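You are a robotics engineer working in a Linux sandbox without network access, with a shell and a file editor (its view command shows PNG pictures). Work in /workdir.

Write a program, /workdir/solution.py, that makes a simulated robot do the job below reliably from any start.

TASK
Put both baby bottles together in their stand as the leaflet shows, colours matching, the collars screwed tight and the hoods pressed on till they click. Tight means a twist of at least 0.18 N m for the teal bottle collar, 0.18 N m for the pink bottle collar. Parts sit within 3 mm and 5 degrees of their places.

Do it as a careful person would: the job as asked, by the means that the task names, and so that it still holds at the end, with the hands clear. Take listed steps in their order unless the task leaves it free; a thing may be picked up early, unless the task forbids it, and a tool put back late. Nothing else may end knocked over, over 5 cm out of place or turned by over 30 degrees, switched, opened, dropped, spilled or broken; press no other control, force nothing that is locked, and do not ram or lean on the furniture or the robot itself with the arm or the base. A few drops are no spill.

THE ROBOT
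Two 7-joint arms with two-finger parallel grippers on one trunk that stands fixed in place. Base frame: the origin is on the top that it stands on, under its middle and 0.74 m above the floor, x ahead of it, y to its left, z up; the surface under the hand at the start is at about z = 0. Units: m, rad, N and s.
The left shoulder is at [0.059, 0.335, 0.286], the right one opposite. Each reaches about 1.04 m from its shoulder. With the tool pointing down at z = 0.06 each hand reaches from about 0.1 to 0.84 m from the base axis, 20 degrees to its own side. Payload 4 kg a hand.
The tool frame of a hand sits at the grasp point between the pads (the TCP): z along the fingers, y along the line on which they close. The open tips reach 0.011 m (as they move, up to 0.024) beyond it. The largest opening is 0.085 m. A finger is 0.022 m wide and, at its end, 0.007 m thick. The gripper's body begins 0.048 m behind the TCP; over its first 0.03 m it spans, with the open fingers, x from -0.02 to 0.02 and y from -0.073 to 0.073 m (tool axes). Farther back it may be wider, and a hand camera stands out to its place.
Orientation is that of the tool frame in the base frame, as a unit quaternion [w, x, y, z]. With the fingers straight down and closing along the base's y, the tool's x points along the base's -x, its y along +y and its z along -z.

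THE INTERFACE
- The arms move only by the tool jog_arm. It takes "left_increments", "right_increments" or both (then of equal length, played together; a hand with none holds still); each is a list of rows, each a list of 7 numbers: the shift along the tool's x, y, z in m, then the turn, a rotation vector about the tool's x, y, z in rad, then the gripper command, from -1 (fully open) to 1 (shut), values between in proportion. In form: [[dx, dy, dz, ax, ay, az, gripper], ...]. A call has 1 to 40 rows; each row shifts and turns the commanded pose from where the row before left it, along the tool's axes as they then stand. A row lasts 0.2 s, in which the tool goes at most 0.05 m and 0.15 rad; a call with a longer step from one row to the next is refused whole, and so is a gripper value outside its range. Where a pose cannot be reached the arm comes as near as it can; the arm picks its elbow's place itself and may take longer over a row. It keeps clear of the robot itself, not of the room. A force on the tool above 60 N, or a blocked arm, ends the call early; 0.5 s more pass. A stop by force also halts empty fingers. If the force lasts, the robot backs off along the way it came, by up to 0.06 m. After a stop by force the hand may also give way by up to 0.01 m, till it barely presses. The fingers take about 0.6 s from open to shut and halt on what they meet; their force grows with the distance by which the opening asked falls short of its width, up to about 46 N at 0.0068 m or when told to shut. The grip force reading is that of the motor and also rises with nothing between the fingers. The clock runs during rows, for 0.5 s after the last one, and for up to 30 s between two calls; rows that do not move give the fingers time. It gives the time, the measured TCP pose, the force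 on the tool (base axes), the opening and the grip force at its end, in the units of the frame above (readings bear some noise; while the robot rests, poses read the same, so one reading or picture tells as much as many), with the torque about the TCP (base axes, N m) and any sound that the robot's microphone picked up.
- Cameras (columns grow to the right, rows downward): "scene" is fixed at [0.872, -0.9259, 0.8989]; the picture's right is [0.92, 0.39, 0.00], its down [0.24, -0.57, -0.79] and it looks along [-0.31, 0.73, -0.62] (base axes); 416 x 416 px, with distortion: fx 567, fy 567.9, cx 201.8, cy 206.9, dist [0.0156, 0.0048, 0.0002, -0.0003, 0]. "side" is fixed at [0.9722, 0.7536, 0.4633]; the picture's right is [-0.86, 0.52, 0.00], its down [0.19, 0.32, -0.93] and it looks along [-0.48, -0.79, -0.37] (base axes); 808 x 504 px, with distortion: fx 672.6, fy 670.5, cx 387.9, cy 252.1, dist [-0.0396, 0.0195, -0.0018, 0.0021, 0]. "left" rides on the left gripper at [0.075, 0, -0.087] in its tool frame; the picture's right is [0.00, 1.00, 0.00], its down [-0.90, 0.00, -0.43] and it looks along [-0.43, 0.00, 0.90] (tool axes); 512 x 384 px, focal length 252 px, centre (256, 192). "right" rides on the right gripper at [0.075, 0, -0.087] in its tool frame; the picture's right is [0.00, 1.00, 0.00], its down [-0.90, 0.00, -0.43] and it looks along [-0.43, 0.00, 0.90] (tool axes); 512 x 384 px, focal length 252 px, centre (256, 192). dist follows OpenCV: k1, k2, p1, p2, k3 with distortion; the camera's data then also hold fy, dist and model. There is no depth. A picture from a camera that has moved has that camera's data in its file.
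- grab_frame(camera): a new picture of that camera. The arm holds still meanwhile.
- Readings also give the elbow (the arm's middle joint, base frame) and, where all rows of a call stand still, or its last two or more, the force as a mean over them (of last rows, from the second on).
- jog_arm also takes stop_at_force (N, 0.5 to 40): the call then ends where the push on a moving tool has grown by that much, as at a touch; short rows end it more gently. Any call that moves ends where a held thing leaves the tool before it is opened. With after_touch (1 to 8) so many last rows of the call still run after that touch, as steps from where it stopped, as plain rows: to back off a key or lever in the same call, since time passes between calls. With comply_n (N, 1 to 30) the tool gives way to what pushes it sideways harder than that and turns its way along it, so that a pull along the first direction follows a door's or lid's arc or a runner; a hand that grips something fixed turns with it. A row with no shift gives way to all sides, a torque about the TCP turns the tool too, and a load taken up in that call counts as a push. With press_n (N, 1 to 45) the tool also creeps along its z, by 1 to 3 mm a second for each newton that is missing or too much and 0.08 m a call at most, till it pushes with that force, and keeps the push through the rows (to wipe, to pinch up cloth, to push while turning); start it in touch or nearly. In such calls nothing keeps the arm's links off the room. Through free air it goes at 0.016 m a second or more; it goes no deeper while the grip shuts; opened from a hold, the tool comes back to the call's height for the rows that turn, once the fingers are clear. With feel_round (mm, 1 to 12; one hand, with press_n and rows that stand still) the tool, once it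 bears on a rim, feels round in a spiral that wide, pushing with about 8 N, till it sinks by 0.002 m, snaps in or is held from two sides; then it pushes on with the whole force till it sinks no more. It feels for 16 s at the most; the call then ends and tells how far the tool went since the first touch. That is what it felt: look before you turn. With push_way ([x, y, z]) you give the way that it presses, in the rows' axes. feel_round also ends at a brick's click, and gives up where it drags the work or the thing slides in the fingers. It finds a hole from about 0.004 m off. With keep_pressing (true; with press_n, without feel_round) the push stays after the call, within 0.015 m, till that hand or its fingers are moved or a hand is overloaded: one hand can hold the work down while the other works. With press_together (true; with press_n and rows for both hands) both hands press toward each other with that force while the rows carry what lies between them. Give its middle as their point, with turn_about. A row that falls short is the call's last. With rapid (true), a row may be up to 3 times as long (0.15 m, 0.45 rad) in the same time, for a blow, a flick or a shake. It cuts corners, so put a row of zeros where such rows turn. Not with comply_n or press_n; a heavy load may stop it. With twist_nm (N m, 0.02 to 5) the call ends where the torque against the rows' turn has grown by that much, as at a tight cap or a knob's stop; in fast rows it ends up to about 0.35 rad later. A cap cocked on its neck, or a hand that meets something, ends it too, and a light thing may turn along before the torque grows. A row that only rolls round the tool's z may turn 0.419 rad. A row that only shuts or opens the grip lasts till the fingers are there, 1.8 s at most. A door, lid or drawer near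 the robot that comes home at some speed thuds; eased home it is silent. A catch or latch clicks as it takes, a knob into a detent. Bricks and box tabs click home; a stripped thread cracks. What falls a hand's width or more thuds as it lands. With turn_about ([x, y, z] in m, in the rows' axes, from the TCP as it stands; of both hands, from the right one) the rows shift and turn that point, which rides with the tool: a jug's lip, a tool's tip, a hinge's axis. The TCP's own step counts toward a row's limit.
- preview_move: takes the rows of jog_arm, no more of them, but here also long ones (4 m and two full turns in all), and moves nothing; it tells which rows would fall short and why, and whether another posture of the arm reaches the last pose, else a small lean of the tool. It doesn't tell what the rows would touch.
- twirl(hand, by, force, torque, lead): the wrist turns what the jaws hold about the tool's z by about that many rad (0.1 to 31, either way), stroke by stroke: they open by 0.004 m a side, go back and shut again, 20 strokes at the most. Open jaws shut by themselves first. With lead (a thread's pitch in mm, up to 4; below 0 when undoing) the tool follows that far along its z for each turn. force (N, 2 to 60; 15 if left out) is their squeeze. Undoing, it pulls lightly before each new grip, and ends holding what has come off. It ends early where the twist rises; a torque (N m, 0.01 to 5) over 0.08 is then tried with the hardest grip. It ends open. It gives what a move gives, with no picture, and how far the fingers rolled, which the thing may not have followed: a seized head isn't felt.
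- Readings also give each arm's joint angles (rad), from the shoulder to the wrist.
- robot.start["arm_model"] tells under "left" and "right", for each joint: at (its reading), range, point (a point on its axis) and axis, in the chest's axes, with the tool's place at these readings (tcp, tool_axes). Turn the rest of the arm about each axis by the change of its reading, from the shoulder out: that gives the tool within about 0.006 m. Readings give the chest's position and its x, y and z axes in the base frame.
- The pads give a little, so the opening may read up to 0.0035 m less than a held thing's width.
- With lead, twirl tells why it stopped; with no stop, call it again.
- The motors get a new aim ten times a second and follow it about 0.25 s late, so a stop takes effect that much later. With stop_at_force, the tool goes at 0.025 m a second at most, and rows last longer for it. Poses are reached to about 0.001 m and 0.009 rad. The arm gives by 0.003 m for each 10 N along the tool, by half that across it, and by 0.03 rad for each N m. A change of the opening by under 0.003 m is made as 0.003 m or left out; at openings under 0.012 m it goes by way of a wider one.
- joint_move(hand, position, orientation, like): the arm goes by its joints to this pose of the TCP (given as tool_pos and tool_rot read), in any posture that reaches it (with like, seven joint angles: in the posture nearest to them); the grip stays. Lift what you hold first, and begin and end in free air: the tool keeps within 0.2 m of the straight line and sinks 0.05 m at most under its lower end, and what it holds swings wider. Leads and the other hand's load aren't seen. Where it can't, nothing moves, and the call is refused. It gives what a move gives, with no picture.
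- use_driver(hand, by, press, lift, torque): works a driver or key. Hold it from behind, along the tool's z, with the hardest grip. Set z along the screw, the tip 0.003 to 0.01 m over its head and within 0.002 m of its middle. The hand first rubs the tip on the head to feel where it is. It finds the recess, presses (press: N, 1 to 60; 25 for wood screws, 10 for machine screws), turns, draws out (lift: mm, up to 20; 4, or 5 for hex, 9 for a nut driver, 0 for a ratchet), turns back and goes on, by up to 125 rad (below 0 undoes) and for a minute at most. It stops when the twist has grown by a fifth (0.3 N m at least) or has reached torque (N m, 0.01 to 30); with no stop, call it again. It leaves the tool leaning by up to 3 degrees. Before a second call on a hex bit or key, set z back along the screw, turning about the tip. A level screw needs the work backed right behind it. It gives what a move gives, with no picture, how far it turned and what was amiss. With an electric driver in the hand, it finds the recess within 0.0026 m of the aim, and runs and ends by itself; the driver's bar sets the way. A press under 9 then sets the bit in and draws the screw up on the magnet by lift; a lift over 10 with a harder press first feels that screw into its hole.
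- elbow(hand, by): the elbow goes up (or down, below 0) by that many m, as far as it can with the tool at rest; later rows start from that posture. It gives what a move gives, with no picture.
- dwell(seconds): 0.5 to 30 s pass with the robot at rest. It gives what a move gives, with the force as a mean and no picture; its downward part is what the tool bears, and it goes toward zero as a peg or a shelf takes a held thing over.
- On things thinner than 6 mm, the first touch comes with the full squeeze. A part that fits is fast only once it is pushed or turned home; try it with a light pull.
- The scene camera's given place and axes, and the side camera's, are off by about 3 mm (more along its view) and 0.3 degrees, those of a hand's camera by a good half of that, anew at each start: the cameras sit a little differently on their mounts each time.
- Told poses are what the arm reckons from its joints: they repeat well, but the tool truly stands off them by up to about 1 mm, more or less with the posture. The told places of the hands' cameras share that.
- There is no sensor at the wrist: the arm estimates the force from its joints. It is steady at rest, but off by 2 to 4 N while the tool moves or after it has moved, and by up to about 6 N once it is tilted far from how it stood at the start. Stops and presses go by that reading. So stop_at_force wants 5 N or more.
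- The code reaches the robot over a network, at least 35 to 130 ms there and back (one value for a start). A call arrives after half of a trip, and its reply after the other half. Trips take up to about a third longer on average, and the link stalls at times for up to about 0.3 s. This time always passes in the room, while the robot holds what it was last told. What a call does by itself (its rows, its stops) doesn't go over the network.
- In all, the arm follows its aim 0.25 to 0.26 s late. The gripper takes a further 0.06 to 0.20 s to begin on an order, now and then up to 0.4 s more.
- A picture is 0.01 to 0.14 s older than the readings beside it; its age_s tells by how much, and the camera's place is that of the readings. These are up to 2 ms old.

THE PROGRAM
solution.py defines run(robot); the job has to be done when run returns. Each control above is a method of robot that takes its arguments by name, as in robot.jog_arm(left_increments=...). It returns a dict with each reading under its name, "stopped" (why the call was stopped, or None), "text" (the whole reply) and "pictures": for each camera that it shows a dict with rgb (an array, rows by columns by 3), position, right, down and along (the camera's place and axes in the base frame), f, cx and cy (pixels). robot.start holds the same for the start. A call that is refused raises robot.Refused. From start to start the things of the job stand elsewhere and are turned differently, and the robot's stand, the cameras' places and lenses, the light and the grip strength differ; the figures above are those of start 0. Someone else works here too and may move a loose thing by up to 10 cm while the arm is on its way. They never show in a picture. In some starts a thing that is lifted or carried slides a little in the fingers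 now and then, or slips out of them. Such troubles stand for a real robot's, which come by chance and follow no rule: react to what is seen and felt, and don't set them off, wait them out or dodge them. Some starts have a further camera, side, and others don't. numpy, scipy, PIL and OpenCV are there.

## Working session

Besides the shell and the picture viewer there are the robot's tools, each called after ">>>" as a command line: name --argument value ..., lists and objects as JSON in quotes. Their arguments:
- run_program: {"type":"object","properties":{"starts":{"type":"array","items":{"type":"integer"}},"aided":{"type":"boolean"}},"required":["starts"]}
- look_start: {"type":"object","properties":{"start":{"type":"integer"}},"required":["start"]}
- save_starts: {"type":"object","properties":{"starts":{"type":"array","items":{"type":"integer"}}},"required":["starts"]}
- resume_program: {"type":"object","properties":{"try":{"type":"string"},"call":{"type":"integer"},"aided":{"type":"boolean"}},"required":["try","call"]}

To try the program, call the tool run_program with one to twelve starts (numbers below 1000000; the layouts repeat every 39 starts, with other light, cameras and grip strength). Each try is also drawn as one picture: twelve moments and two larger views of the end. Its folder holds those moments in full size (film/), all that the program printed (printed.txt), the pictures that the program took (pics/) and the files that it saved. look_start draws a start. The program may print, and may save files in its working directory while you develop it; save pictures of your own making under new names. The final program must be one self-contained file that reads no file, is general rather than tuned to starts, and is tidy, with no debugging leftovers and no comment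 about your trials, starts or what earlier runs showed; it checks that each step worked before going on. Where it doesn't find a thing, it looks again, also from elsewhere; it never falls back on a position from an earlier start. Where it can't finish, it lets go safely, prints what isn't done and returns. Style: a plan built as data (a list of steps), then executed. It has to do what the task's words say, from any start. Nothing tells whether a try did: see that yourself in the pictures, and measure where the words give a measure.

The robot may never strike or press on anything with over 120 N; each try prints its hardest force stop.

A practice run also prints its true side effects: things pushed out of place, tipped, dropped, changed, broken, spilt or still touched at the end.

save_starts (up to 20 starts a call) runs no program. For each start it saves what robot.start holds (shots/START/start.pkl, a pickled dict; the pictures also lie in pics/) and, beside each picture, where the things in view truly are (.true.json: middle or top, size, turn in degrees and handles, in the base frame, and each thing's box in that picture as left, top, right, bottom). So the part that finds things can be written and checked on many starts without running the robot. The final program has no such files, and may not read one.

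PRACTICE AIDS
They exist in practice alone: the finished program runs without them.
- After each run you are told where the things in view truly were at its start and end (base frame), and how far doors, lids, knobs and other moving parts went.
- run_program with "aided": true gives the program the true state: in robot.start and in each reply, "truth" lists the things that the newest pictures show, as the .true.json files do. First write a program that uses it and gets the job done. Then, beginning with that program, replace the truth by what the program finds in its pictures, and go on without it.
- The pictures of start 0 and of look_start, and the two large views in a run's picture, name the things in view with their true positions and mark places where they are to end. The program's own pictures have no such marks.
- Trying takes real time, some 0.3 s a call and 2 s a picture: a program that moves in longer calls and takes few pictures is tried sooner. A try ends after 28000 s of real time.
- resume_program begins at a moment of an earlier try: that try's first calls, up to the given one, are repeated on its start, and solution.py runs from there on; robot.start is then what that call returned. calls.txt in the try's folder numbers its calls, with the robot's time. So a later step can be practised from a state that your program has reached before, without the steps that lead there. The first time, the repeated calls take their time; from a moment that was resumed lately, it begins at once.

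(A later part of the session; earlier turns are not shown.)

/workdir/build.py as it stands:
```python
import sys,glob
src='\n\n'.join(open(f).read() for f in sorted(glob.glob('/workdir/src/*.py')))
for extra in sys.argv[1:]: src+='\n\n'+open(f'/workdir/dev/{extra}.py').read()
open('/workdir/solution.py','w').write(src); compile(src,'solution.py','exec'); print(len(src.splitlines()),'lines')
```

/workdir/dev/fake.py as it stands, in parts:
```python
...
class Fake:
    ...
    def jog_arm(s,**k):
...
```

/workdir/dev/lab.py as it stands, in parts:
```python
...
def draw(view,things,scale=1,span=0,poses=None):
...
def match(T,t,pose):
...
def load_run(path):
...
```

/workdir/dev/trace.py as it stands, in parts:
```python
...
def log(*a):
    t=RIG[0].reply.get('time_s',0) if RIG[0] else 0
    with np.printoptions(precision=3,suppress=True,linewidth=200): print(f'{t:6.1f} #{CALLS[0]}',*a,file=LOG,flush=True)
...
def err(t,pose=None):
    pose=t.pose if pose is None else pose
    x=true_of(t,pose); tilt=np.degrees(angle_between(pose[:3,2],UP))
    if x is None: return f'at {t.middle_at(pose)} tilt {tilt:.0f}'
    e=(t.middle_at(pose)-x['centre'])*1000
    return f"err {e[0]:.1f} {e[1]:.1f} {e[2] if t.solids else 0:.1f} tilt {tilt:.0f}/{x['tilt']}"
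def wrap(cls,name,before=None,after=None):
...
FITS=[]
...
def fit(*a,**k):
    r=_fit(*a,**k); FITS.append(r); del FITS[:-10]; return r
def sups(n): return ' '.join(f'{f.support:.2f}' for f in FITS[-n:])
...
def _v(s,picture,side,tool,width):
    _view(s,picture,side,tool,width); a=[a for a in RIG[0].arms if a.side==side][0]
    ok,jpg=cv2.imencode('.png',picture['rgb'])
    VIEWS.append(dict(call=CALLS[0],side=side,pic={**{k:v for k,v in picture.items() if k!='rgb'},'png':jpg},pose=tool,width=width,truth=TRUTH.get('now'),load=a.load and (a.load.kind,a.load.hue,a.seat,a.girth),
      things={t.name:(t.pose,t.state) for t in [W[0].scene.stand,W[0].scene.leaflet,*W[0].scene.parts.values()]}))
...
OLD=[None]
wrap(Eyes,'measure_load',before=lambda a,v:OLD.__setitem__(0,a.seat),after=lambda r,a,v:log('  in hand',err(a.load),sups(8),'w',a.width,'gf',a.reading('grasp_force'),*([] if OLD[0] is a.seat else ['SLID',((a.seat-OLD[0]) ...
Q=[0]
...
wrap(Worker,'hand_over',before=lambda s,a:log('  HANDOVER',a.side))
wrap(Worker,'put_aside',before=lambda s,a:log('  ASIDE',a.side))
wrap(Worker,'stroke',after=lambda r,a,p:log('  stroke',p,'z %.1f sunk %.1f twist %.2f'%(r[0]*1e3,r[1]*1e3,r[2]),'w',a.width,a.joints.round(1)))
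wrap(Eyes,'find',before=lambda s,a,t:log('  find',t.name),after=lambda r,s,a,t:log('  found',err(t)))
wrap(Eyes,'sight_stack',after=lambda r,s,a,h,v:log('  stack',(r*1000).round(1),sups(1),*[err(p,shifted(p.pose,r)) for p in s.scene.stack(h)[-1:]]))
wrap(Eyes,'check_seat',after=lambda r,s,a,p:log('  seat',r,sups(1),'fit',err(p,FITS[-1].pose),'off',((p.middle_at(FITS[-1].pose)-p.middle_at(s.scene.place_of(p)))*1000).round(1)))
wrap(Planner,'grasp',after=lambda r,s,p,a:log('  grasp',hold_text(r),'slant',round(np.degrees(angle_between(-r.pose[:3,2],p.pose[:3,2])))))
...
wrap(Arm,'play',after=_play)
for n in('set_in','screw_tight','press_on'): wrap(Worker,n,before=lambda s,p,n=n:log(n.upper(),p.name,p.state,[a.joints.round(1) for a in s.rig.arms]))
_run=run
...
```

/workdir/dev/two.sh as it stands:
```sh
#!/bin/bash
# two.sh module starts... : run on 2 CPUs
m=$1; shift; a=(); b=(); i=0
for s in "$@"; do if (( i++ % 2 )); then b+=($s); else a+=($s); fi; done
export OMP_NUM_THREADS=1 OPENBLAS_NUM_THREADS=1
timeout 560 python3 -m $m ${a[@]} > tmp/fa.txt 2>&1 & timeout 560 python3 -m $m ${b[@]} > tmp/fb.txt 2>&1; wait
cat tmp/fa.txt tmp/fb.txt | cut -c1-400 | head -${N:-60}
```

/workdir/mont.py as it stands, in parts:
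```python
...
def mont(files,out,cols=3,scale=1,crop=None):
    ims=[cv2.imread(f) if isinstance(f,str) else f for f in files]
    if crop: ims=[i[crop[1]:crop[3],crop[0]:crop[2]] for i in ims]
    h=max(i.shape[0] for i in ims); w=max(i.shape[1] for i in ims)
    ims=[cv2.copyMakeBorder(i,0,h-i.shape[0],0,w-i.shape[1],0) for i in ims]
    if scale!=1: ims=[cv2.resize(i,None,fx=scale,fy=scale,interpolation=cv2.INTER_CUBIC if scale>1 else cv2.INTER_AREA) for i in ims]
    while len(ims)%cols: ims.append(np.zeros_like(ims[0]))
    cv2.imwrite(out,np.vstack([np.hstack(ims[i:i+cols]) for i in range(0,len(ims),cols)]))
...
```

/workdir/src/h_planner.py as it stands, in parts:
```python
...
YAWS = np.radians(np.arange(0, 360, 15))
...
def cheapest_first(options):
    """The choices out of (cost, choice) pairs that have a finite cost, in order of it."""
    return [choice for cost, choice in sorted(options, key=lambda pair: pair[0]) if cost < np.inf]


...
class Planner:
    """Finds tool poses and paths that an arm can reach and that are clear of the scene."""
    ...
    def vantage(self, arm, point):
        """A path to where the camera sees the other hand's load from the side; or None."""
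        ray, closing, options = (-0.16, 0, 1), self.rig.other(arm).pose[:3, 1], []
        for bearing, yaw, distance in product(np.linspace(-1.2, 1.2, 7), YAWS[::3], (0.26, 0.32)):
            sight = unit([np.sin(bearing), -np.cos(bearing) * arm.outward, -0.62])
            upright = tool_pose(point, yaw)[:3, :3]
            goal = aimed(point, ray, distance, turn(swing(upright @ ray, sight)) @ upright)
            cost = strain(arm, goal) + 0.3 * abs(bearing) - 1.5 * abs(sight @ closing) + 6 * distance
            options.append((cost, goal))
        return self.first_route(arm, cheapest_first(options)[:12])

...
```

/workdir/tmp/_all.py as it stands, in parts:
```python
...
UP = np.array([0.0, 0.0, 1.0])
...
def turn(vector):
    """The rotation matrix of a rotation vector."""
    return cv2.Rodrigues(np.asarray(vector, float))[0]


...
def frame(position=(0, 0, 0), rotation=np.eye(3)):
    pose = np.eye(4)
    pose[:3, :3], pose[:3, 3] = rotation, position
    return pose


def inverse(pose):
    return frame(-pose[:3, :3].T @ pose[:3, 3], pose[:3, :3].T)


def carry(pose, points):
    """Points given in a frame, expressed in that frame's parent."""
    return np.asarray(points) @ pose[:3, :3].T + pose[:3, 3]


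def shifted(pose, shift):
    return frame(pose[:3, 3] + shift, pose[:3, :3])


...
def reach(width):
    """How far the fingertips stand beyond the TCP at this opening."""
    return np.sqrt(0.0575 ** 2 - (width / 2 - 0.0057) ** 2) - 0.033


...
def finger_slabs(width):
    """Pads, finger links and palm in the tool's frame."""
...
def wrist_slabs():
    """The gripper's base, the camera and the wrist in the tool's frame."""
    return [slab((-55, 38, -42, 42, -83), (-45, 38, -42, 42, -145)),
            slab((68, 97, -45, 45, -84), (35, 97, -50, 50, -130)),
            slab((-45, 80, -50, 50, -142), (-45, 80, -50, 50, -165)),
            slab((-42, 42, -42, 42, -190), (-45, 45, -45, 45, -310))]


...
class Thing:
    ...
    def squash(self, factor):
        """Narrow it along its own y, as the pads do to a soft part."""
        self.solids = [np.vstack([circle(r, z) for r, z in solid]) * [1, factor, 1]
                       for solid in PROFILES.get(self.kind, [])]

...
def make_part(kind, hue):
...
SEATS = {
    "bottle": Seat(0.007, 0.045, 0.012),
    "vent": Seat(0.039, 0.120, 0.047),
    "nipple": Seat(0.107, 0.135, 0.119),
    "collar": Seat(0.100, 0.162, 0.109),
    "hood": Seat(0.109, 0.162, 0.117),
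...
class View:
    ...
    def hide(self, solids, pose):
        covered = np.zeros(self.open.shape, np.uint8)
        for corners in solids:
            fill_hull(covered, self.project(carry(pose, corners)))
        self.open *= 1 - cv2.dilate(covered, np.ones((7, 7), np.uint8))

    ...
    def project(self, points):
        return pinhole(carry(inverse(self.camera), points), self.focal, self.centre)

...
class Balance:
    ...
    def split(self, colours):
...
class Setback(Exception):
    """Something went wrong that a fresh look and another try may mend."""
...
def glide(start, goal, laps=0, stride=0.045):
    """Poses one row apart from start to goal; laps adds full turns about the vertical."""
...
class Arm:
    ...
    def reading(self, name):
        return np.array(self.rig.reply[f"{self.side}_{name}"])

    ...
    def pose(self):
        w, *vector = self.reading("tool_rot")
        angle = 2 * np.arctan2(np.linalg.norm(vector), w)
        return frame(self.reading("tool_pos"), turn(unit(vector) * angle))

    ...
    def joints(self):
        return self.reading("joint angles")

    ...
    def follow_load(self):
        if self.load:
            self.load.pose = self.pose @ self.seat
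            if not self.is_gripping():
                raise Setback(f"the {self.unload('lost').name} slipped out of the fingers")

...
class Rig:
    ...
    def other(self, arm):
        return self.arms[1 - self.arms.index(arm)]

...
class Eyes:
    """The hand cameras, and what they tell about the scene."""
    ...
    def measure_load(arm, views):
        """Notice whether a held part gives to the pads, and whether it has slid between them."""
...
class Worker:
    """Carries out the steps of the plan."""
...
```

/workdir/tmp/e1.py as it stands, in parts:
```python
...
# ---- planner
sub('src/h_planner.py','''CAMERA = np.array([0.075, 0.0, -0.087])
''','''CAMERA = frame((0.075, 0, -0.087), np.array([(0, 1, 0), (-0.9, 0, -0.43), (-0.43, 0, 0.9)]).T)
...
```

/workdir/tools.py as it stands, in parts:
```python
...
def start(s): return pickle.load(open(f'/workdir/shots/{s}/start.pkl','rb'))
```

```bash
cd /workdir && cat > tmp/e2.py <<'EOF'
import sys; sys.path.insert(0,'/workdir')
from dev.ed import *
sub('src/h_planner.py','''        for bearing, yaw, distance in product(np.linspace(-1.2, 1.2, 7), YAWS[::3], (0.26, 0.32)):
''','''        bearings = np.linspace(-1.2, 1.2, 7)
        for bearing, yaw, distance in product(bearings, YAWS[::3], (0.26, 0.32, 0.39)):
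''')
sub('src/h_planner.py','cheapest_first(options)[:12])','cheapest_first(options))')
sub('dev/trace.py',"""after=lambda r,a,v:log('  in hand',err(a.load),sups(8),'w',a.width,'gf',a.reading('grasp_force'),""","""after=lambda r,a,v:log('  in hand',len(v),err(a.load),'unmoved %.2f best %.2f of %d'%(FITS[2].support,max(f.support for f in FITS[3:]),len(FITS)-3),err(a.load,max(FITS[3:],key=lambda f:f.support).pose),'w',a.width,'gf',a.reading('grasp_force'),""")
sub('dev/trace.py',"before=lambda a,v:OLD.__setitem__(0,a.seat)","before=lambda a,v:(OLD.__setitem__(0,a.seat),FITS.clear())")
sub('dev/trace.py',"del FITS[:-10]","del FITS[:-100]")
sub('dev/trace.py',"wrap(Worker,'put_aside',before=lambda s,a:log('  ASIDE',a.side))","wrap(Worker,'empty_hands',before=lambda s:[log('  ASIDE',a.side) for a in s.rig.arms if a.load])\nwrap(Arm,'feel_round',after=lambda r,s:log('  feel round: foot z %.1f'%(s.load.pose[2,3]*1000),s.reading('force')))\nwrap(Eyes,'review',after=lambda r,s,v:r and log('  gone',[p.name for p in r]))")
sub('dev/trace.py',"after=lambda r,s,a,h,v:log('  stack'","after=lambda r,s,h,v:log('  stack'")
sub('dev/trace.py',"wrap(Eyes,'check_seat',after=lambda r,s,a,p:log('  seat',r,sups(1),","wrap(Eyes,'is_seated',after=lambda r,s,p,v:log('  seat',r,sups(1),'%.0f'%FITS[-1].points,")
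sub('dev/trace.py',"log('  found',err(t))","log('  found',t.state,t.middle,err(t))")
sub('dev/trace.py',"log(n.upper(),p.name,p.state,[a.joints.round(1) for a in s.rig.arms])","log(n.upper(),p.name,p.state)")
sub('dev/trace.py',"load=a.load and (a.load.kind,a.load.hue,a.seat,a.girth),","load=a.load and (a.load.kind,a.load.hue,a.seat,a.girth),other=(RIG[0].other(a).pose,RIG[0].other(a).width),")
EOF
python3 tmp/e2.py; cat > dev/skew.py <<'EOF'
# dev: grip parts off the planned pose while believing the planned one (stands for a slide)
RNG=[None]
_close=Worker.close_on
def _skewed(s,arm,part,pose,hold):
    if RNG[0] is None: RNG[0]=np.random.default_rng(int(abs(s.rig.robot.start['left_tool_pos'][0])*1e4)+SALT)
    if s.rig.other(arm).load or RNG[0].random()<.25: return _close(s,arm,part,pose,hold)
    r=RNG[0]; up={'bottle':.022,'vent':.006,'nipple':.005,'collar':.007,'hood':.014}[part.kind]*r.random()
    x=r.uniform(-.005,.005); a=r.uniform(-.3,.3)*(r.random()<.7)
    tip=UP*(reach(hold.girth)-.003); up+=.011*abs(np.sin(a))*(part.kind in('vent','nipple','collar'))*.7
    D=frame(tip+[x,0,-up],turn([0,a,0]))@frame(-tip)
    _close(s,arm,part,pose@D,hold); log('  SKEW up %.1f x %.1f a %.0f'%(up*1e3,x*1e3,np.degrees(a)))
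Worker.close_on=_skewed
SALT=1
EOF
cat > dev/butter.py <<'EOF'
# dev: let each part fall once on its way to the stand (stands for a slip)
BR=[None]; DROPPED={}
_thr=Planner.threshold
def _drop(s,arm,pose,top):
    if BR[0] is None: BR[0]=np.random.default_rng(int(abs(s.rig.robot.start['left_tool_pos'][0])*1e4)+7)
    path=_thr(s,arm,pose,top); part=arm.load
    if DROPPED.get(part,0)>=DROPS.get(part.kind,1): return path
    DROPPED[part]=DROPPED.get(part,0)+1
    path=path+glide(path[-1],shifted(pose,UP*(max(SEATS[part.kind].clear,.1)-SEATS[part.kind].home)))*(BR[0].random()<.25)
    k=int(BR[0].integers(0,len(path))); part.pose=path[k]@arm.seat
    rows=arm.rows((path+path[-1:]*3)[:k+3])[:40]
    for r in rows[k:]: r[6]=max(1-2*(arm.girth+.014)/.085,-1)
    log('  DROP',part.name,'row',k,'of',len(path),part.middle)
    s.rig.reply=s.rig.robot.jog_arm(**{arm.side+'_increments':rows}); arm.asked=min(arm.girth+.014,.085)
    arm.follow_load(); raise Setback('did not drop')
Planner.threshold=_drop
DROPS={}
EOF
python3 build.py trace skew; dev/two.sh dev.fake 9 11 22 32
```

```text
2097 lines
9 t401 cpu14 pbottle:l sl90 ln2 op20; HANDOVER sl0 hz0.0 ln46/44
22 t407 cpu17 pbottle:l sl90 ln28 op20; HANDOVER sl0 hz0.0 ln46/44; pcollar:l sl24 ln9 op20
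11 t398 cpu15 tnipple:l sl24 ln6 op20; phood:l sl36 ln23 op20
32 t424 cpu51 pbottle:l sl105 ln16 op20; HANDOVER sl0 hz0.0 ln46/59; tcollar:r sl24 ln14 op20; collar hz0.5 m0.21; thood:r sl46 ln34 op20; hood hz1.1 m0.26
```

>>> run_program --starts '[1000,1002,1008,1009]' --aided true

```text
start 1000: the program ran to its end; ended at 645 s after 377 calls; force stops 0; side effects: none; picture: runs/023_start1000/film.png
truly, at the start (base frame, m): bottle stand middle [0.528, -0.059, 0.015], turned -1.0 degrees; teal baby bottle middle [0.602, -0.182, 0.058], turned -165.0 degrees; bottle vent middle [0.45, -0.332, 0.063], turned 98.0 degrees; bottle nipple middle [0.535, -0.362, 0.03], turned 104.0 degrees; pink baby bottle middle [0.449, 0.182, 0.058], turned 75.0 degrees; bottle vent middle [0.463, 0.277, 0.063], turned 75.0 degrees; bottle nipple middle [0.566, 0.313, 0.027], turned -83.0 degrees; teal bottle collar middle [0.62, -0.292, 0.02], turned -72.0 degrees; teal bottle hood middle [0.425, -0.199, 0.034], turned 49.0 degrees; pink bottle collar middle [0.591, 0.146, 0.02], turned 157.0 degrees; pink bottle hood middle [0.622, 0.215, 0.034], turned 75.0 degrees; left bottle parts board middle [0.527, -0.27, 0.041], turned 98.0 degrees; right bottle parts board middle [0.533, 0.207, 0.041], turned 75.0 degrees; baby bottle leaflet middle [0.232, 0.001, 0.133], turned 92.0 degrees; small laundry bin middle [0.345, 0.485, 0.038], turned 90.0 degrees; orange t-shirt middle [0.333, 0.492, 0.033], its own corners (two of the hem, then the upper outer ends) [[0.388, 0.523, 0.006], [0.377, 0.457, 0.006], [0.352, 0.408, 0.008], [0.305, 0.516, 0.005]], the middle of its top edge [0.333, 0.43, 0.031], 21% lying open
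truly, at the end (base frame, m): bottle stand middle [0.532, -0.058, 0.015], turned -1.0 degrees; teal baby bottle middle [0.478, -0.057, 0.056], turned 15.0 degrees; bottle vent middle [0.478, -0.058, 0.079], turned -63.0 degrees; bottle nipple middle [0.478, -0.058, 0.128], turned -57.0 degrees; pink baby bottle middle [0.587, -0.06, 0.056], turned -134.0 degrees; bottle vent middle [0.586, -0.06, 0.079], turned -146.0 degrees; bottle nipple middle [0.586, -0.06, 0.128], turned -47.0 degrees; teal bottle collar middle [0.478, -0.057, 0.104], turned -43.0 degrees; teal bottle hood middle [0.478, -0.057, 0.133], turned 51.0 degrees; pink bottle collar middle [0.587, -0.06, 0.104], turned 169.0 degrees; pink bottle hood middle [0.587, -0.06, 0.133], turned 63.0 degrees; orange t-shirt middle [0.333, 0.492, 0.033], its own corners (two of the hem, then the upper outer ends) [[0.388, 0.523, 0.006], [0.377, 0.457, 0.006], [0.352, 0.408, 0.008], [0.305, 0.516, 0.005]], the middle of its top edge [0.333, 0.43, 0.031], 21% lying open; small laundry bin middle [0.345, 0.485, 0.038], turned 90.0 degrees; left bottle parts board middle [0.527, -0.27, 0.041], turned 98.0 degrees; right bottle parts board middle [0.532, 0.207, 0.041], turned 75.0 degrees
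done: both bottles are put together

start 1002: the program ran to its end; ended at 751 s after 428 calls; force stops 0; side effects: none; picture: runs/023_start1002/film.png
truly, at the start (base frame, m): bottle stand middle [0.432, 0.07, 0.015], turned -112.0 degrees; teal baby bottle middle [0.613, -0.159, 0.058], turned -115.0 degrees; bottle vent middle [0.43, -0.278, 0.063], turned 91.0 degrees; bottle nipple middle [0.484, -0.197, 0.03], turned 171.0 degrees; pink baby bottle middle [0.58, 0.417, 0.058], turned 50.0 degrees; bottle vent middle [0.435, 0.38, 0.063], turned 90.0 degrees; bottle nipple middle [0.497, 0.419, 0.03], turned 18.0 degrees; teal bottle collar middle [0.398, -0.186, 0.02], turned 37.0 degrees; teal bottle hood middle [0.599, -0.256, 0.034], turned 91.0 degrees; pink bottle collar middle [0.659, 0.286, 0.017], turned 0.0 degrees; pink bottle hood middle [0.533, 0.249, 0.034], turned 130.0 degrees; right bottle parts board middle [0.52, 0.33, 0.041], turned 90.0 degrees; left bottle parts board middle [0.514, -0.227, 0.041], turned 91.0 degrees; baby bottle leaflet middle [0.224, 0.026, 0.133], turned 88.0 degrees; small laundry bin middle [0.345, 0.585, 0.038], turned 90.0 degrees; orange t-shirt middle [0.333, 0.592, 0.033], its own corners (two of the hem, then the upper outer ends) [[0.388, 0.623, 0.006], [0.377, 0.557, 0.006], [0.352, 0.508, 0.008], [0.305, 0.616, 0.005]], the middle of its top edge [0.333, 0.53, 0.031], 21% lying open
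truly, at the end (base frame, m): bottle stand middle [0.435, 0.068, 0.015], turned -113.0 degrees; teal baby bottle middle [0.457, 0.119, 0.056], turned 9.0 degrees; bottle vent middle [0.457, 0.118, 0.079], turned -81.0 degrees; bottle nipple middle [0.457, 0.119, 0.128], turned -4.0 degrees; pink baby bottle middle [0.414, 0.016, 0.056], turned 144.0 degrees; bottle vent middle [0.414, 0.016, 0.079], turned -161.0 degrees; bottle nipple middle [0.414, 0.016, 0.128], turned 112.0 degrees; teal bottle collar middle [0.457, 0.119, 0.104], turned -24.0 degrees; teal bottle hood middle [0.457, 0.119, 0.133], turned 119.0 degrees; pink bottle collar middle [0.414, 0.016, 0.104], turned -68.0 degrees; pink bottle hood middle [0.414, 0.016, 0.133], turned -83.0 degrees; orange t-shirt middle [0.333, 0.592, 0.033], its own corners (two of the hem, then the upper outer ends) [[0.388, 0.623, 0.006], [0.377, 0.557, 0.006], [0.352, 0.508, 0.008], [0.305, 0.616, 0.005]], the middle of its top edge [0.333, 0.53, 0.031], 21% lying open; small laundry bin middle [0.345, 0.585, 0.038], turned 90.0 degrees; right bottle parts board middle [0.52, 0.33, 0.041], turned 90.0 degrees; left bottle parts board middle [0.514, -0.227, 0.041], turned 91.0 degrees
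setback: the teal bottle slipped out of the fingers
setback: the teal bottle has slid in the fingers
setback: the left arm fell short
setback: there is no way to hand the pink collar over
done: both bottles are put together

start 1008: the program ran to its end; ended at 1017 s after 765 calls; force stops 0; side effects: none; picture: runs/023_start1008/film.png
truly, at the start (base frame, m): bottle stand middle [0.467, -0.01, 0.015], turned -6.0 degrees; teal baby bottle middle [0.527, -0.315, 0.058], turned -131.0 degrees; bottle vent middle [0.451, -0.316, 0.063], turned 82.0 degrees; bottle nipple middle [0.644, -0.277, 0.03], turned -121.0 degrees; pink baby bottle middle [0.396, 0.153, 0.058], turned 110.0 degrees; bottle vent middle [0.447, 0.271, 0.063], turned 84.0 degrees; bottle nipple middle [0.617, 0.16, 0.03], turned 126.0 degrees; teal bottle collar middle [0.617, -0.198, 0.02], turned -91.0 degrees; teal bottle hood middle [0.622, -0.38, 0.034], turned 37.0 degrees; pink bottle collar middle [0.532, 0.167, 0.02], turned 84.0 degrees; pink bottle hood middle [0.57, 0.27, 0.034], turned 142.0 degrees; left bottle parts board middle [0.542, -0.277, 0.041], turned 82.0 degrees; right bottle parts board middle [0.527, 0.212, 0.041], turned 84.0 degrees; baby bottle leaflet middle [0.218, 0.021, 0.133], turned 96.0 degrees
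truly, at the end (base frame, m): bottle stand middle [0.468, -0.009, 0.015], turned -6.0 degrees; teal baby bottle middle [0.413, -0.003, 0.056], turned -129.0 degrees; bottle vent middle [0.414, -0.003, 0.08], turned 142.0 degrees; bottle nipple middle [0.414, -0.002, 0.128], turned -79.0 degrees; pink baby bottle middle [0.523, -0.014, 0.056], turned -111.0 degrees; bottle vent middle [0.524, -0.014, 0.079], turned -151.0 degrees; bottle nipple middle [0.524, -0.014, 0.128], turned -98.0 degrees; teal bottle collar middle [0.415, -0.001, 0.118], turned -58.0 degrees; teal bottle hood middle [0.622, -0.38, 0.034], turned 37.0 degrees; pink bottle collar middle [0.523, -0.014, 0.104], turned 33.0 degrees; pink bottle hood middle [0.523, -0.014, 0.133], turned 127.0 degrees; orange t-shirt middle [0.333, 0.492, 0.033], its own corners (two of the hem, then the upper outer ends) [[0.388, 0.523, 0.006], [0.377, 0.457, 0.006], [0.352, 0.408, 0.008], [0.305, 0.516, 0.005]], the middle of its top edge [0.333, 0.43, 0.031], 21% lying open; small laundry bin middle [0.345, 0.485, 0.038], turned 90.0 degrees; left bottle parts board middle [0.542, -0.277, 0.041], turned 82.0 degrees; right bottle parts board middle [0.527, 0.212, 0.041], turned 84.0 degrees
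setback: the teal bottle isn't where it was
setback: the teal collar doesn't sit in its place
setback: the teal nipple doesn't sit in its place
setback: the teal nipple is nowhere to be seen
setback: the teal nipple is nowhere to be seen
setback: the teal nipple is nowhere to be seen
setback: the teal nipple is nowhere to be seen
setback: the teal nipple is nowhere to be seen
setback: the teal nipple is nowhere to be seen
setback: the teal nipple is nowhere to be seen
setback: the teal nipple is nowhere to be seen
setback: the teal nipple is nowhere to be seen
setback: the teal nipple is nowhere to be seen
not done: set in the teal nipple; check the teal nipple; set in the teal collar; check the teal collar; screw tight the teal collar; set in the teal hood; check the teal hood; press on the teal hood

start 1009: the program ran to its end; ended at 683 s after 398 calls; force stops 0; side effects: none; picture: runs/023_start1009/film.png
truly, at the start (base frame, m): bottle stand middle [0.506, -0.018, 0.015], turned -157.0 degrees; teal baby bottle middle [0.532, -0.18, 0.058], turned -55.0 degrees; bottle vent middle [0.434, -0.336, 0.063], turned 101.0 degrees; bottle nipple middle [0.612, -0.209, 0.03], turned 120.0 degrees; pink baby bottle middle [0.338, 0.186, 0.026], turned -91.0 degrees; bottle vent middle [0.43, 0.276, 0.063], turned 92.0 degrees; bottle nipple middle [0.634, 0.314, 0.03], turned 24.0 degrees; teal bottle collar middle [0.518, -0.27, 0.02], turned 12.0 degrees; teal bottle hood middle [0.639, -0.279, 0.034], turned -160.0 degrees; pink bottle collar middle [0.527, 0.136, 0.02], turned -112.0 degrees; pink bottle hood middle [0.661, 0.243, 0.031], turned 86.0 degrees; right bottle parts board middle [0.517, 0.229, 0.041], turned 92.0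 degrees; baby bottle leaflet middle [0.204, 0.008, 0.133], turned 96.0 degrees; left bottle parts board middle [0.508, -0.271, 0.041], turned 101.0 degrees; small laundry bin middle [0.345, 0.485, 0.038], turned 90.0 degrees; orange t-shirt middle [0.333, 0.492, 0.033], its own corners (two of the hem, then the upper outer ends) [[0.388, 0.523, 0.006], [0.377, 0.457, 0.006], [0.352, 0.408, 0.008], [0.305, 0.516, 0.005]], the middle of its top edge [0.333, 0.43, 0.031], 21% lying open
truly, at the end (base frame, m): bottle stand middle [0.507, -0.019, 0.015], turned -158.0 degrees; teal baby bottle middle [0.558, 0.001, 0.056], turned 131.0 degrees; bottle vent middle [0.559, 0.001, 0.079], turned -43.0 degrees; bottle nipple middle [0.559, 0.001, 0.128], turned -13.0 degrees; pink baby bottle middle [0.456, -0.039, 0.056], turned -101.0 degrees; bottle vent middle [0.456, -0.039, 0.079], turned -147.0 degrees; bottle nipple middle [0.456, -0.039, 0.128], turned 155.0 degrees; teal bottle collar middle [0.558, 0.001, 0.104], turned 14.0 degrees; teal bottle hood middle [0.558, 0.001, 0.133], turned -51.0 degrees; pink bottle collar middle [0.456, -0.039, 0.104], turned -174.0 degrees; pink bottle hood middle [0.456, -0.039, 0.133], turned 40.0 degrees; orange t-shirt middle [0.333, 0.492, 0.033], its own corners (two of the hem, then the upper outer ends) [[0.388, 0.523, 0.006], [0.377, 0.457, 0.006], [0.352, 0.408, 0.008], [0.305, 0.516, 0.005]], the middle of its top edge [0.333, 0.43, 0.031], 21% lying open; small laundry bin middle [0.345, 0.485, 0.038], turned 90.0 degrees; left bottle parts board middle [0.508, -0.271, 0.041], turned 101.0 degrees; right bottle parts board middle [0.517, 0.229, 0.041], turned 92.0 degrees
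setback: the pink bottle has slid in the fingers
done: both bottles are put together
```

```bash
cd /workdir && for s in 1000 1002 1008 1009; do echo == $s; grep -E "SKEW|in hand|feel round|SETBACK|HANDOVER|found" runs/023_start$s/log.txt | sed -E 's/^ *[0-9.]+ //; s/\| .*//; s/ gf [0-9.]+//' | cut -c1-175 | head -34; done
```

```text
== 1000
#25   SKEW up 21.5 x -2.3 a 5
#30   in hand 2 err -0.3 -0.4 -0.8 tilt 5/5 unmoved 0.10 best 0.71 of 45 err -0.3 -0.4 -0.8 tilt 5/5 w 0.042 SLID [-0.1  0.1 22.8] 5 deg
#56   in hand 2 err 0.8 1.2 -0.2 tilt 0/0 unmoved 0.50 best 0.49 of 45 err 0.3 0.5 0.2 tilt 1/0 w 0.052
#76   SKEW up 5.5 x 3.4 a 8
#81   in hand 2 err 0.3 0.4 -0.1 tilt 7/7 unmoved 0.25 best 0.78 of 1 err 0.3 0.4 -0.1 tilt 7/7 w 0.0164 SLID [-12.6  -0.1   5.1] 8 deg
#101   SKEW up 2.3 x -2.4 a 6
#106   in hand 2 err -1.4 -1.2 -3.8 tilt 7/6 unmoved 0.26 best 0.64 of 45 err -1.4 -1.2 -3.8 tilt 7/6 w 0.0164 SLID [-10.    0.1   5.4] 7 deg
#132   in hand 2 err -0.5 1.0 0.2 tilt 0/1 unmoved 0.48 best 0.48 of 27 err 0.4 0.1 -0.1 tilt 3/1 w 0.02
#152   SKEW up 3.2 x -2.6 a 1
#157   in hand 2 err 6.1 3.4 4.1 tilt 17/1 unmoved 0.45 best 0.61 of 27 err 6.1 3.4 4.1 tilt 17/1 w 0.0296 SLID [ 1.7  0.5 -6.5] 17 deg
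#177   SKEW up 6.9 x -1.1 a -0
#182   in hand 2 err -0.1 0.3 -1.3 tilt 3/1 unmoved 0.13 best 0.68 of 18 err -0.1 0.3 -1.3 tilt 3/1 w 0.048 SLID [1.  0.3 8.8] 3 deg
#252   in hand 2 err 1.3 1.6 0.5 tilt 0/0 unmoved 0.38 best 0.56 of 18 err 0.3 0.5 1.5 tilt 5/0 w 0.0532
#314   SKEW up 7.7 x 4.6 a 6
#319   in hand 2 err 0.5 -0.4 0.8 tilt 5/6 unmoved 0.11 best 0.56 of 36 err 0.5 -0.4 0.8 tilt 5/6 w 0.0496 SLID [-5.3  0.2  7.2] 5 deg
#351   SKEW up 8.8 x -2.2 a 8
#356   in hand 2 err -0.2 0.9 0.9 tilt 8/8 unmoved 0.19 best 0.53 of 36 err -0.2 0.9 0.9 tilt 8/8 w 0.0496 SLID [-2.8  0.5  7.3] 8 deg
== 1002
#28   SKEW up 4.1 x -4.3 a 15
#33   in hand 2 err -0.2 1.9 -2.0 tilt 13/15 unmoved 0.06 best 0.49 of 45 err -0.2 1.9 -2.0 tilt 13/15 w 0.0515 SLID [-11.   -0.2   5.7] 13 deg
#56 SETBACK the teal bottle slipped out of the fingers 
#69   found loose [ 0.576 -0.003  0.025] err 1.0 -1.9 -0.6 tilt 89/90
#78   SKEW up 15.8 x -3.1 a 0
#79   HANDOVER right
#83   in hand 2 err -0.2 -1.8 -0.1 tilt 47/47 unmoved 0.05 best 0.48 of 45 err -0.2 -1.8 -0.1 tilt 47/47 w 0.0471 SLID [ 2.5 -0.3 14.5] 2 deg
#83 SETBACK the teal bottle has slid in the fingers 
#88   HANDOVER right
#92   in hand 2 err 0.1 -1.7 0.5 tilt 47/47 unmoved 0.48 best 0.50 of 45 err 0.0 -1.5 0.5 tilt 47/47 w 0.0471
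#104   in hand 2 err 0.5 0.7 -1.3 tilt 0/0 unmoved 0.65 best 0.67 of 45 err 1.0 0.8 -1.2 tilt 0/0 w 0.052
#128   in hand 2 err 0.3 0.6 0.6 tilt 0/0 unmoved 0.81 best 0.85 of 1 err -0.5 1.7 -1.1 tilt 1/0 w 0.0161
#148   SKEW up 7.2 x -2.9 a 11
#153   in hand 2 err 0.5 -1.3 -0.6 tilt 9/11 unmoved 0.16 best 0.73 of 45 err 0.5 -1.3 -0.6 tilt 9/11 w 0.0156 SLID [-11.1   0.5   6.9] 9 deg
#173   SKEW up 4.1 x 4.6 a 4
#178   in hand 2 err 1.2 -0.2 0.6 tilt 5/4 unmoved 0.30 best 0.74 of 27 err 1.2 -0.2 0.6 tilt 5/4 w 0.0299 SLID [-5.1 -0.3  2.7] 5 deg
#198   SKEW up 4.9 x -2.0 a -0
#203   in hand 2 err 2.0 1.5 0.5 tilt 12/0 unmoved 0.03 best 0.65 of 27 err 2.0 1.5 0.5 tilt 12/0 w 0.0297 SLID [0.1 0.4 4. ] 12 deg
#223   SKEW up 3.6 x 3.8 a -10
#224 SETBACK the left arm fell short 
#228   HANDOVER left
#228 SETBACK there is no way to hand the pink collar over 
#236   in hand 2 err -0.6 0.8 -2.0 tilt 9/10 unmoved 0.31 best 0.72 of 18 err -0.6 0.8 -2.0 tilt 9/10 w 0.0536 SLID [-1.8 -0.2  5.2] 9 deg
#298   SKEW up 2.3 x -4.7 a -0
#303   in hand 2 err -0.9 -1.4 -0.7 tilt 4/0 unmoved 0.13 best 0.68 of 18 err -0.9 -1.4 -0.7 tilt 4/0 w 0.0545 SLID [4.7 0.5 2.7] 4 deg
#364   SKEW up 3.4 x 4.7 a 5
#369   in hand 2 err 0.7 -0.3 -2.3 tilt 5/4 unmoved 0.17 best 0.71 of 36 err 0.7 -0.3 -2.3 tilt 5/4 w 0.0497 SLID [-7.5 -0.5  4.9] 5 deg
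#400   SKEW up 4.4 x 0.1 a 6
#405   in hand 2 err 0.4 -0.9 1.1 tilt 6/6 unmoved 0.39 best 0.69 of 36 err 0.4 -0.9 1.1 tilt 6/6 w 0.0492 SLID [-2.3  0.   3.4] 6 deg
== 1008
#30   in hand 2 err 0.7 -0.8 -0.5 tilt 0/0 unmoved 0.70 best 0.74 of 45 err 0.3 -0.7 -0.9 tilt 1/0 w 0.0515
#45 SETBACK the teal bottle isn't where it was 
#58   found loose [ 0.578 -0.31   0.058] err -1.0 -0.8 -0.1 tilt 0/0
#67   SKEW up 14.4 x 1.0 a -15
#72   in hand 2 err 0.6 0.4 -0.1 tilt 15/15 unmoved 0.09 best 0.67 of 45 err 0.6 0.4 -0.1 tilt 15/15 w 0.0515 SLID [17.8 -0.3 11.8] 15 deg
#98   in hand 2 err 0.1 -0.3 -0.5 tilt 0/0 unmoved 0.88 best 0.88 of 1 err -0.4 0.1 -1.5 tilt 1/0 w 0.0165
#118   SKEW up 2.9 x 2.5 a 6
#123   in hand 2 err -0.6 -1.6 -0.1 tilt 7/6 unmoved 0.43 best 0.66 of 45 err -0.6 -1.6 -0.1 tilt 7/6 w 0.0165 SLID [-11.4  -0.1   2.2] 7 deg
#148   in hand 2 err 0.7 -0.1 0.5 tilt 0/0 unmoved 0.75 best 0.75 of 27 err 0.8 -0.0 0.5 tilt 2/0 w 0.03
#173   in hand 2 err -0.5 -1.0 -0.2 tilt 0/0 unmoved 0.58 best 0.61 of 27 err 2.7 2.4 1.9 tilt 14/0 w 0.0293
#193   SKEW up 6.7 x -0.5 a 0
#198   in hand 2 err -0.1 -0.2 -0.1 tilt 1/0 unmoved 0.11 best 0.76 of 1 err -0.1 -0.2 -0.1 tilt 1/0 w 0.054 SLID [ 0.6 -0.2  7.1] 1 deg
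#263   SKEW up 3.6 x -1.9 a 12
#268   in hand 2 err -2.5 -3.0 -2.1 tilt 2/12 unmoved 0.18 best 0.68 of 18 err -2.5 -3.0 -2.1 tilt 2/12 w 0.054 SLID [-0.5 -0.1  6.2] 2 deg
#278 SETBACK the teal collar doesn't sit in its place 
#287 SETBACK the teal nipple doesn't sit in its place 
#329 SETBACK the teal nipple is nowhere to be seen 
#373 SETBACK the teal nipple is nowhere to be seen 
#416 SETBACK the teal nipple is nowhere to be seen 
#459 SETBACK the teal nipple is nowhere to be seen 
#503 SETBACK the teal nipple is nowhere to be seen 
#546 SETBACK the teal nipple is nowhere to be seen 
#589 SETBACK the teal nipple is nowhere to be seen 
#633 SETBACK the teal nipple is nowhere to be seen 
#676 SETBACK the teal nipple is nowhere to be seen 
#719 SETBACK the teal nipple is nowhere to be seen 
#734   SKEW up 0.8 x -2.7 a -14
#739   in hand 2 err 0.9 0.0 -1.3 tilt 11/14 unmoved 0.28 best 0.85 of 1 err 0.9 0.0 -1.3 tilt 11/14 w 0.0508 SLID [7.3 0.7 1.2] 11 deg
== 1009
#25   SKEW up 3.6 x -0.8 a 0
#26   HANDOVER left
#30   in hand 2 err -0.9 -0.5 0.0 tilt 44/44 unmoved 0.19 best 0.64 of 45 err -0.9 -0.5 0.0 tilt 44/44 w 0.0503 SLID [1.5 0.4 3.4] 1 deg
#30 SETBACK the pink bottle has slid in the fingers 
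#35   HANDOVER left
#39   in hand 2 err -0.1 -0.4 -0.3 tilt 44/44 unmoved 0.60 best 0.61 of 45 err -0.5 -1.0 -0.3 tilt 44/44 w 0.0503
#50   in hand 2 err -0.2 0.8 -0.4 tilt 0/1 unmoved 0.52 best 0.57 of 45 err -0.2 0.6 -0.6 tilt 3/1 w 0.0503
#74   in hand 2 err -0.7 0.4 -0.7 tilt 0/1 unmoved 0.47 best 0.52 of 45 err -0.2 -0.0 -1.5 tilt 1/1 w 0.0511
#94   SKEW up 0.1 x 1.2 a -0
#99   in hand 2 err 0.4 -0.0 -0.2 tilt 0/0 unmoved 0.79 best 0.80 of 2 err 0.1 0.0 -0.7 tilt 1/0 w 0.0164
#119   SKEW up 1.4 x -0.1 a -0
#124   in hand 2 err 0.3 0.7 -1.1 tilt 1/1 unmoved 0.57 best 0.80 of 1 err -0.5 -0.6 -0.9 tilt 2/1 w 0.0172
#144   SKEW up 3.2 x -1.3 a -0
#149   in hand 2 err -1.1 0.6 -1.1 tilt 1/0 unmoved 0.24 best 0.74 of 27 err -1.1 0.6 -1.1 tilt 1/0 w 0.03 SLID [1.8 0.4 4. ] 1 deg
#169   SKEW up 0.3 x 3.7 a -0
#174   in hand 2 err 6.1 3.7 3.0 tilt 17/0 unmoved 0.05 best 0.52 of 27 err 6.1 3.7 3.0 tilt 17/0 w 0.0293 SLID [-3.9  0.8 -3.9] 17 deg
#194   SKEW up 5.4 x 0.2 a 10
#199   in hand 2 err -0.3 1.1 -1.6 tilt 14/10 unmoved 0.22 best 0.70 of 18 err -0.3 1.1 -1.6 tilt 14/10 w 0.055 SLID [-3.3  0.3  7.1] 14 deg
#261   SKEW up 6.0 x -4.1 a 12
#266   in hand 2 err -2.2 -1.2 -3.0 tilt 2/12 unmoved 0.09 best 0.64 of 18 err -2.2 -1.2 -3.0 tilt 2/12 w 0.0542 SLID [2.3 0.7 6.5] 2 deg
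#332   SKEW up 5.3 x 1.8 a 17
#337   in hand 2 err 0.1 -0.6 -0.4 tilt 16/17 unmoved 0.21 best 0.77 of 1 err 0.1 -0.6 -0.4 tilt 16/17 w 0.0503 SLID [-7.6  0.3  2.9] 16 deg
#369   SKEW up 7.5 x -3.9 a -16
#374   in hand 2 err -0.3 0.1 0.5 tilt 18/17 unmoved 0.16 best 0.54 of 36 err -0.3 0.1 0.5 tilt 18/17 w 0.0503 SLID [11.  -0.8  4.6] 18 deg
```

```bash
cd /workdir && cat > dev/held.py <<'EOF'
"""replay of in-hand measurements"""
from dev.lab import *
import re
class Hand: pass
def cases(run):
    R,view=load_run(run); out=[]
    for i,r in enumerate(R):
        if r['load'] and i and R[i-1]['call']==r['call']-1 and R[i-1]['side']!=r['side']: out.append((run,R[i-1],r,view))
    return out
def setup(case):
    run,w,r,view=case; k,h,seat,girth=r['load']; a=Hand(); a.pose=r['pose']; a.width=r['width']; a.girth=girth; a.seat=seat
    a.load=make_part(k,h); a.load.state='held'; a.load.pose=a.pose@seat
    V=[view(w),view(r)]; hand=finger_slabs(a.width)+wrist_slabs(); side=carry(inverse(a.pose),V[0].camera[:3,3])[1]
    V[0].hide([s for s in hand if s[:,1].mean()*side>-1e-6],a.pose)
    T=r['truth'] or []; T=T+[t for t in (w['truth'] or []) if t not in T]
    return a,V,T
def crop(v,t,px=300,ext=.055):
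    c=v.project(t.middle); d=np.linalg.norm(t.middle-v.camera[:3,3]); h=int(max(ext,t.height*.75)*252/d); s=4
    im=cv2.copyMakeBorder(draw(v,[t],s,3),*[400*s]*4,0); x,y=np.int32(c+400-h)*s
    return cv2.resize(im[y:y+2*h*s,x:x+2*h*s],(px,px),interpolation=cv2.INTER_AREA)
if __name__=='__main__':
    ims=[]
    for spec in sys.argv[1:]:
        run,calls=spec.split(':')
        for c in cases(run):
            if str(c[2]['call']) in calls.split(','):
                a,V,T=setup(c); Eyes.measure_load(a,V); e,x=match(T,a.load,a.load.pose); print(run,c[2]['call'],e,np.degrees(np.arccos(a.load.pose[2,2])),x['tilt'])
                ims+=[crop(v,a.load,360,.04) for v in V]
    mont(ims,'tmp/m.png',4)
EOF
python3 -m dev.held 023_start1000:157,106 023_start1009:174,266 023_start1008:268 023_start1002:203
```

```text
023_start1000 106 [-1.363 -1.234 -3.795] 6.940309829532429 6
023_start1000 157 [6.109 3.411 4.064] 16.927950604678774 1
023_start1009 174 [6.07  3.708 3.046] 16.87620741265275 0
023_start1009 266 [-2.176 -1.169 -3.004] 1.5828639850254904 12
023_start1008 268 [-2.482 -2.983 -2.06 ] 2.162880314881977 12
023_start1002 203 [1.999 1.478 0.485] 12.152855991539194 0
```

View /workdir/tmp/m.png

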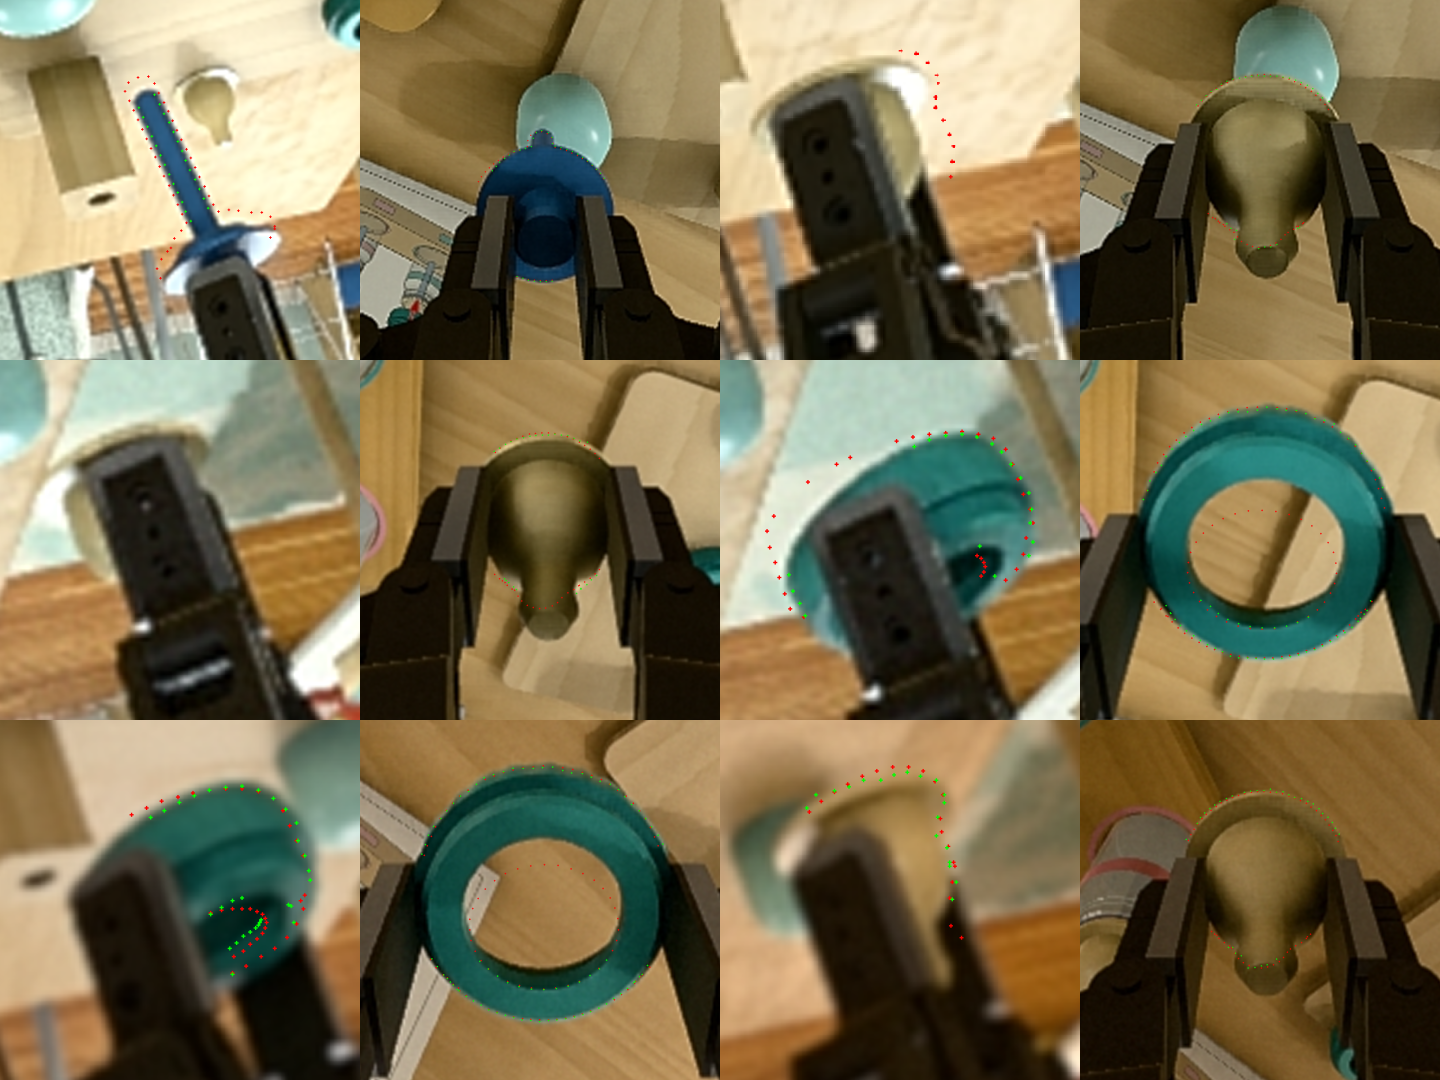

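```bash
cd /workdir && grep -h "feel short.*foot" runs/02[013]_*/log.txt runs/019*/log.txt | awk '{print $NF}' | sort -n | awk '{printf "%s ",$1}' | fold -w 200; echo; sed -n '/#263/,/#287/p' runs/023_start1008/log.txt | cut -c1-140
cat > tmp/p1.py <<'EOF'
from dev.held import *
ims=[]
R,view=load_run('021_start1001')
for kind in ('collar','nipple','vent','hood'):
    r=[r for r in R if r['load'] and r['load'][0]==kind][2]; v=view(r); t=make_part(*r['load'][:2]); t.pose=r['pose']@r['load'][2]
    t.squash(min(r['width']/r['load'][3],1) if kind in('vent','hood') else 1)
    ims.append(crop(v,t,640,.036) if kind!='vent' else crop(v,t,640,.03))
mont(ims,'tmp/m.png',2)
EOF
python3 -m tmp.p1
```

```text
4.7 5.0 5.7 6.1 6.4 6.5 6.7 6.8 6.9 6.9 7.0 7.0 7.0 7.1 7.1 7.2 7.2 7.2 7.2 7.2 7.2 7.3 7.4 7.4 7.4 7.4 7.5 7.7 7.7 7.7 9.4 15.2 25.8 26.2 26.5 27.4 27.6 28.0 28.3 28.3 28.5 28.8 29.3 29.3 36.4 37.3 3
8.4 38.5 38.6 38.7 38.8 38.8 38.8 38.8 38.8 38.8 38.9 38.9 38.9 38.9 38.9 38.9 39.0 39.0 39.0 39.0 39.1 39.1 39.2 39.2 39.2 39.3 39.4 39.5 39.5 39.5 39.6 39.7 40.5 41.0 98.1 99.3 99.6 99.6 99.6 100.1 
100.2 100.2 100.2 100.2 100.2 100.4 100.4 100.6 101.6 102.0 102.7 103.2 103.2 103.2 103.6 103.6 104.9 105.0 105.6 105.9 106.0 106.3 106.3 106.5 106.6 106.6 106.7 106.8 106.8 106.9 106.9 106.9 106.9 10
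6.9 107.0 107.0 107.1 107.3 107.6 107.9 107.9 108.0 108.2 108.3 108.3 108.5 108.5 108.6 108.6 108.7 108.7 109.0 109.0 109.1 109.3 109.5 109.7 109.7 109.8 110.2 111.1 111.3 111.7 112.0 112.1 112.1 112.
1 112.2 112.4 112.5 113.2 113.7 115.9 116.0 116.4 117.3 117.8 
 413.8 #263   SKEW up 3.6 x -1.9 a 12
 422.1 #268   in hand 2 err -2.5 -3.0 -2.1 tilt 2/12 unmoved 0.18 best 0.68 of 18 err -2.5 -3.0 -2.1 tilt 2/12 w 0.054 gf 37.6 SLID [-0.5 -0
 422.1 #268   confirm stand 2 err -1.0 -0.9 0.0 tilt 0/0 0.97 0.97
 422.1 #268   stack [ 1.1  1.2 -0. ] 0.80 err -0.6 0.1 -0.0 tilt 0/0
 426.5 #269   lower right slant 2
 433.7 #272   feel short 10.7 F [-0.9 -1.2  0.7] foot z 107.6
 439.7 #278   seat False 0.83 156 fit err -0.3 -1.4 -0.8 tilt 16/16 off [2.4 1.6 6.7]
 439.7 #278 SETBACK the teal collar doesn't sit in its place | 0.97 0.80 0.83 [(0.0747, 0.0), (0.0747, 0.0)]
 448.1 #287   seat False 0.24 31 fit err -0.4 -0.9 0.2 tilt 2/0 off [1.3 1.1 0.2]
```

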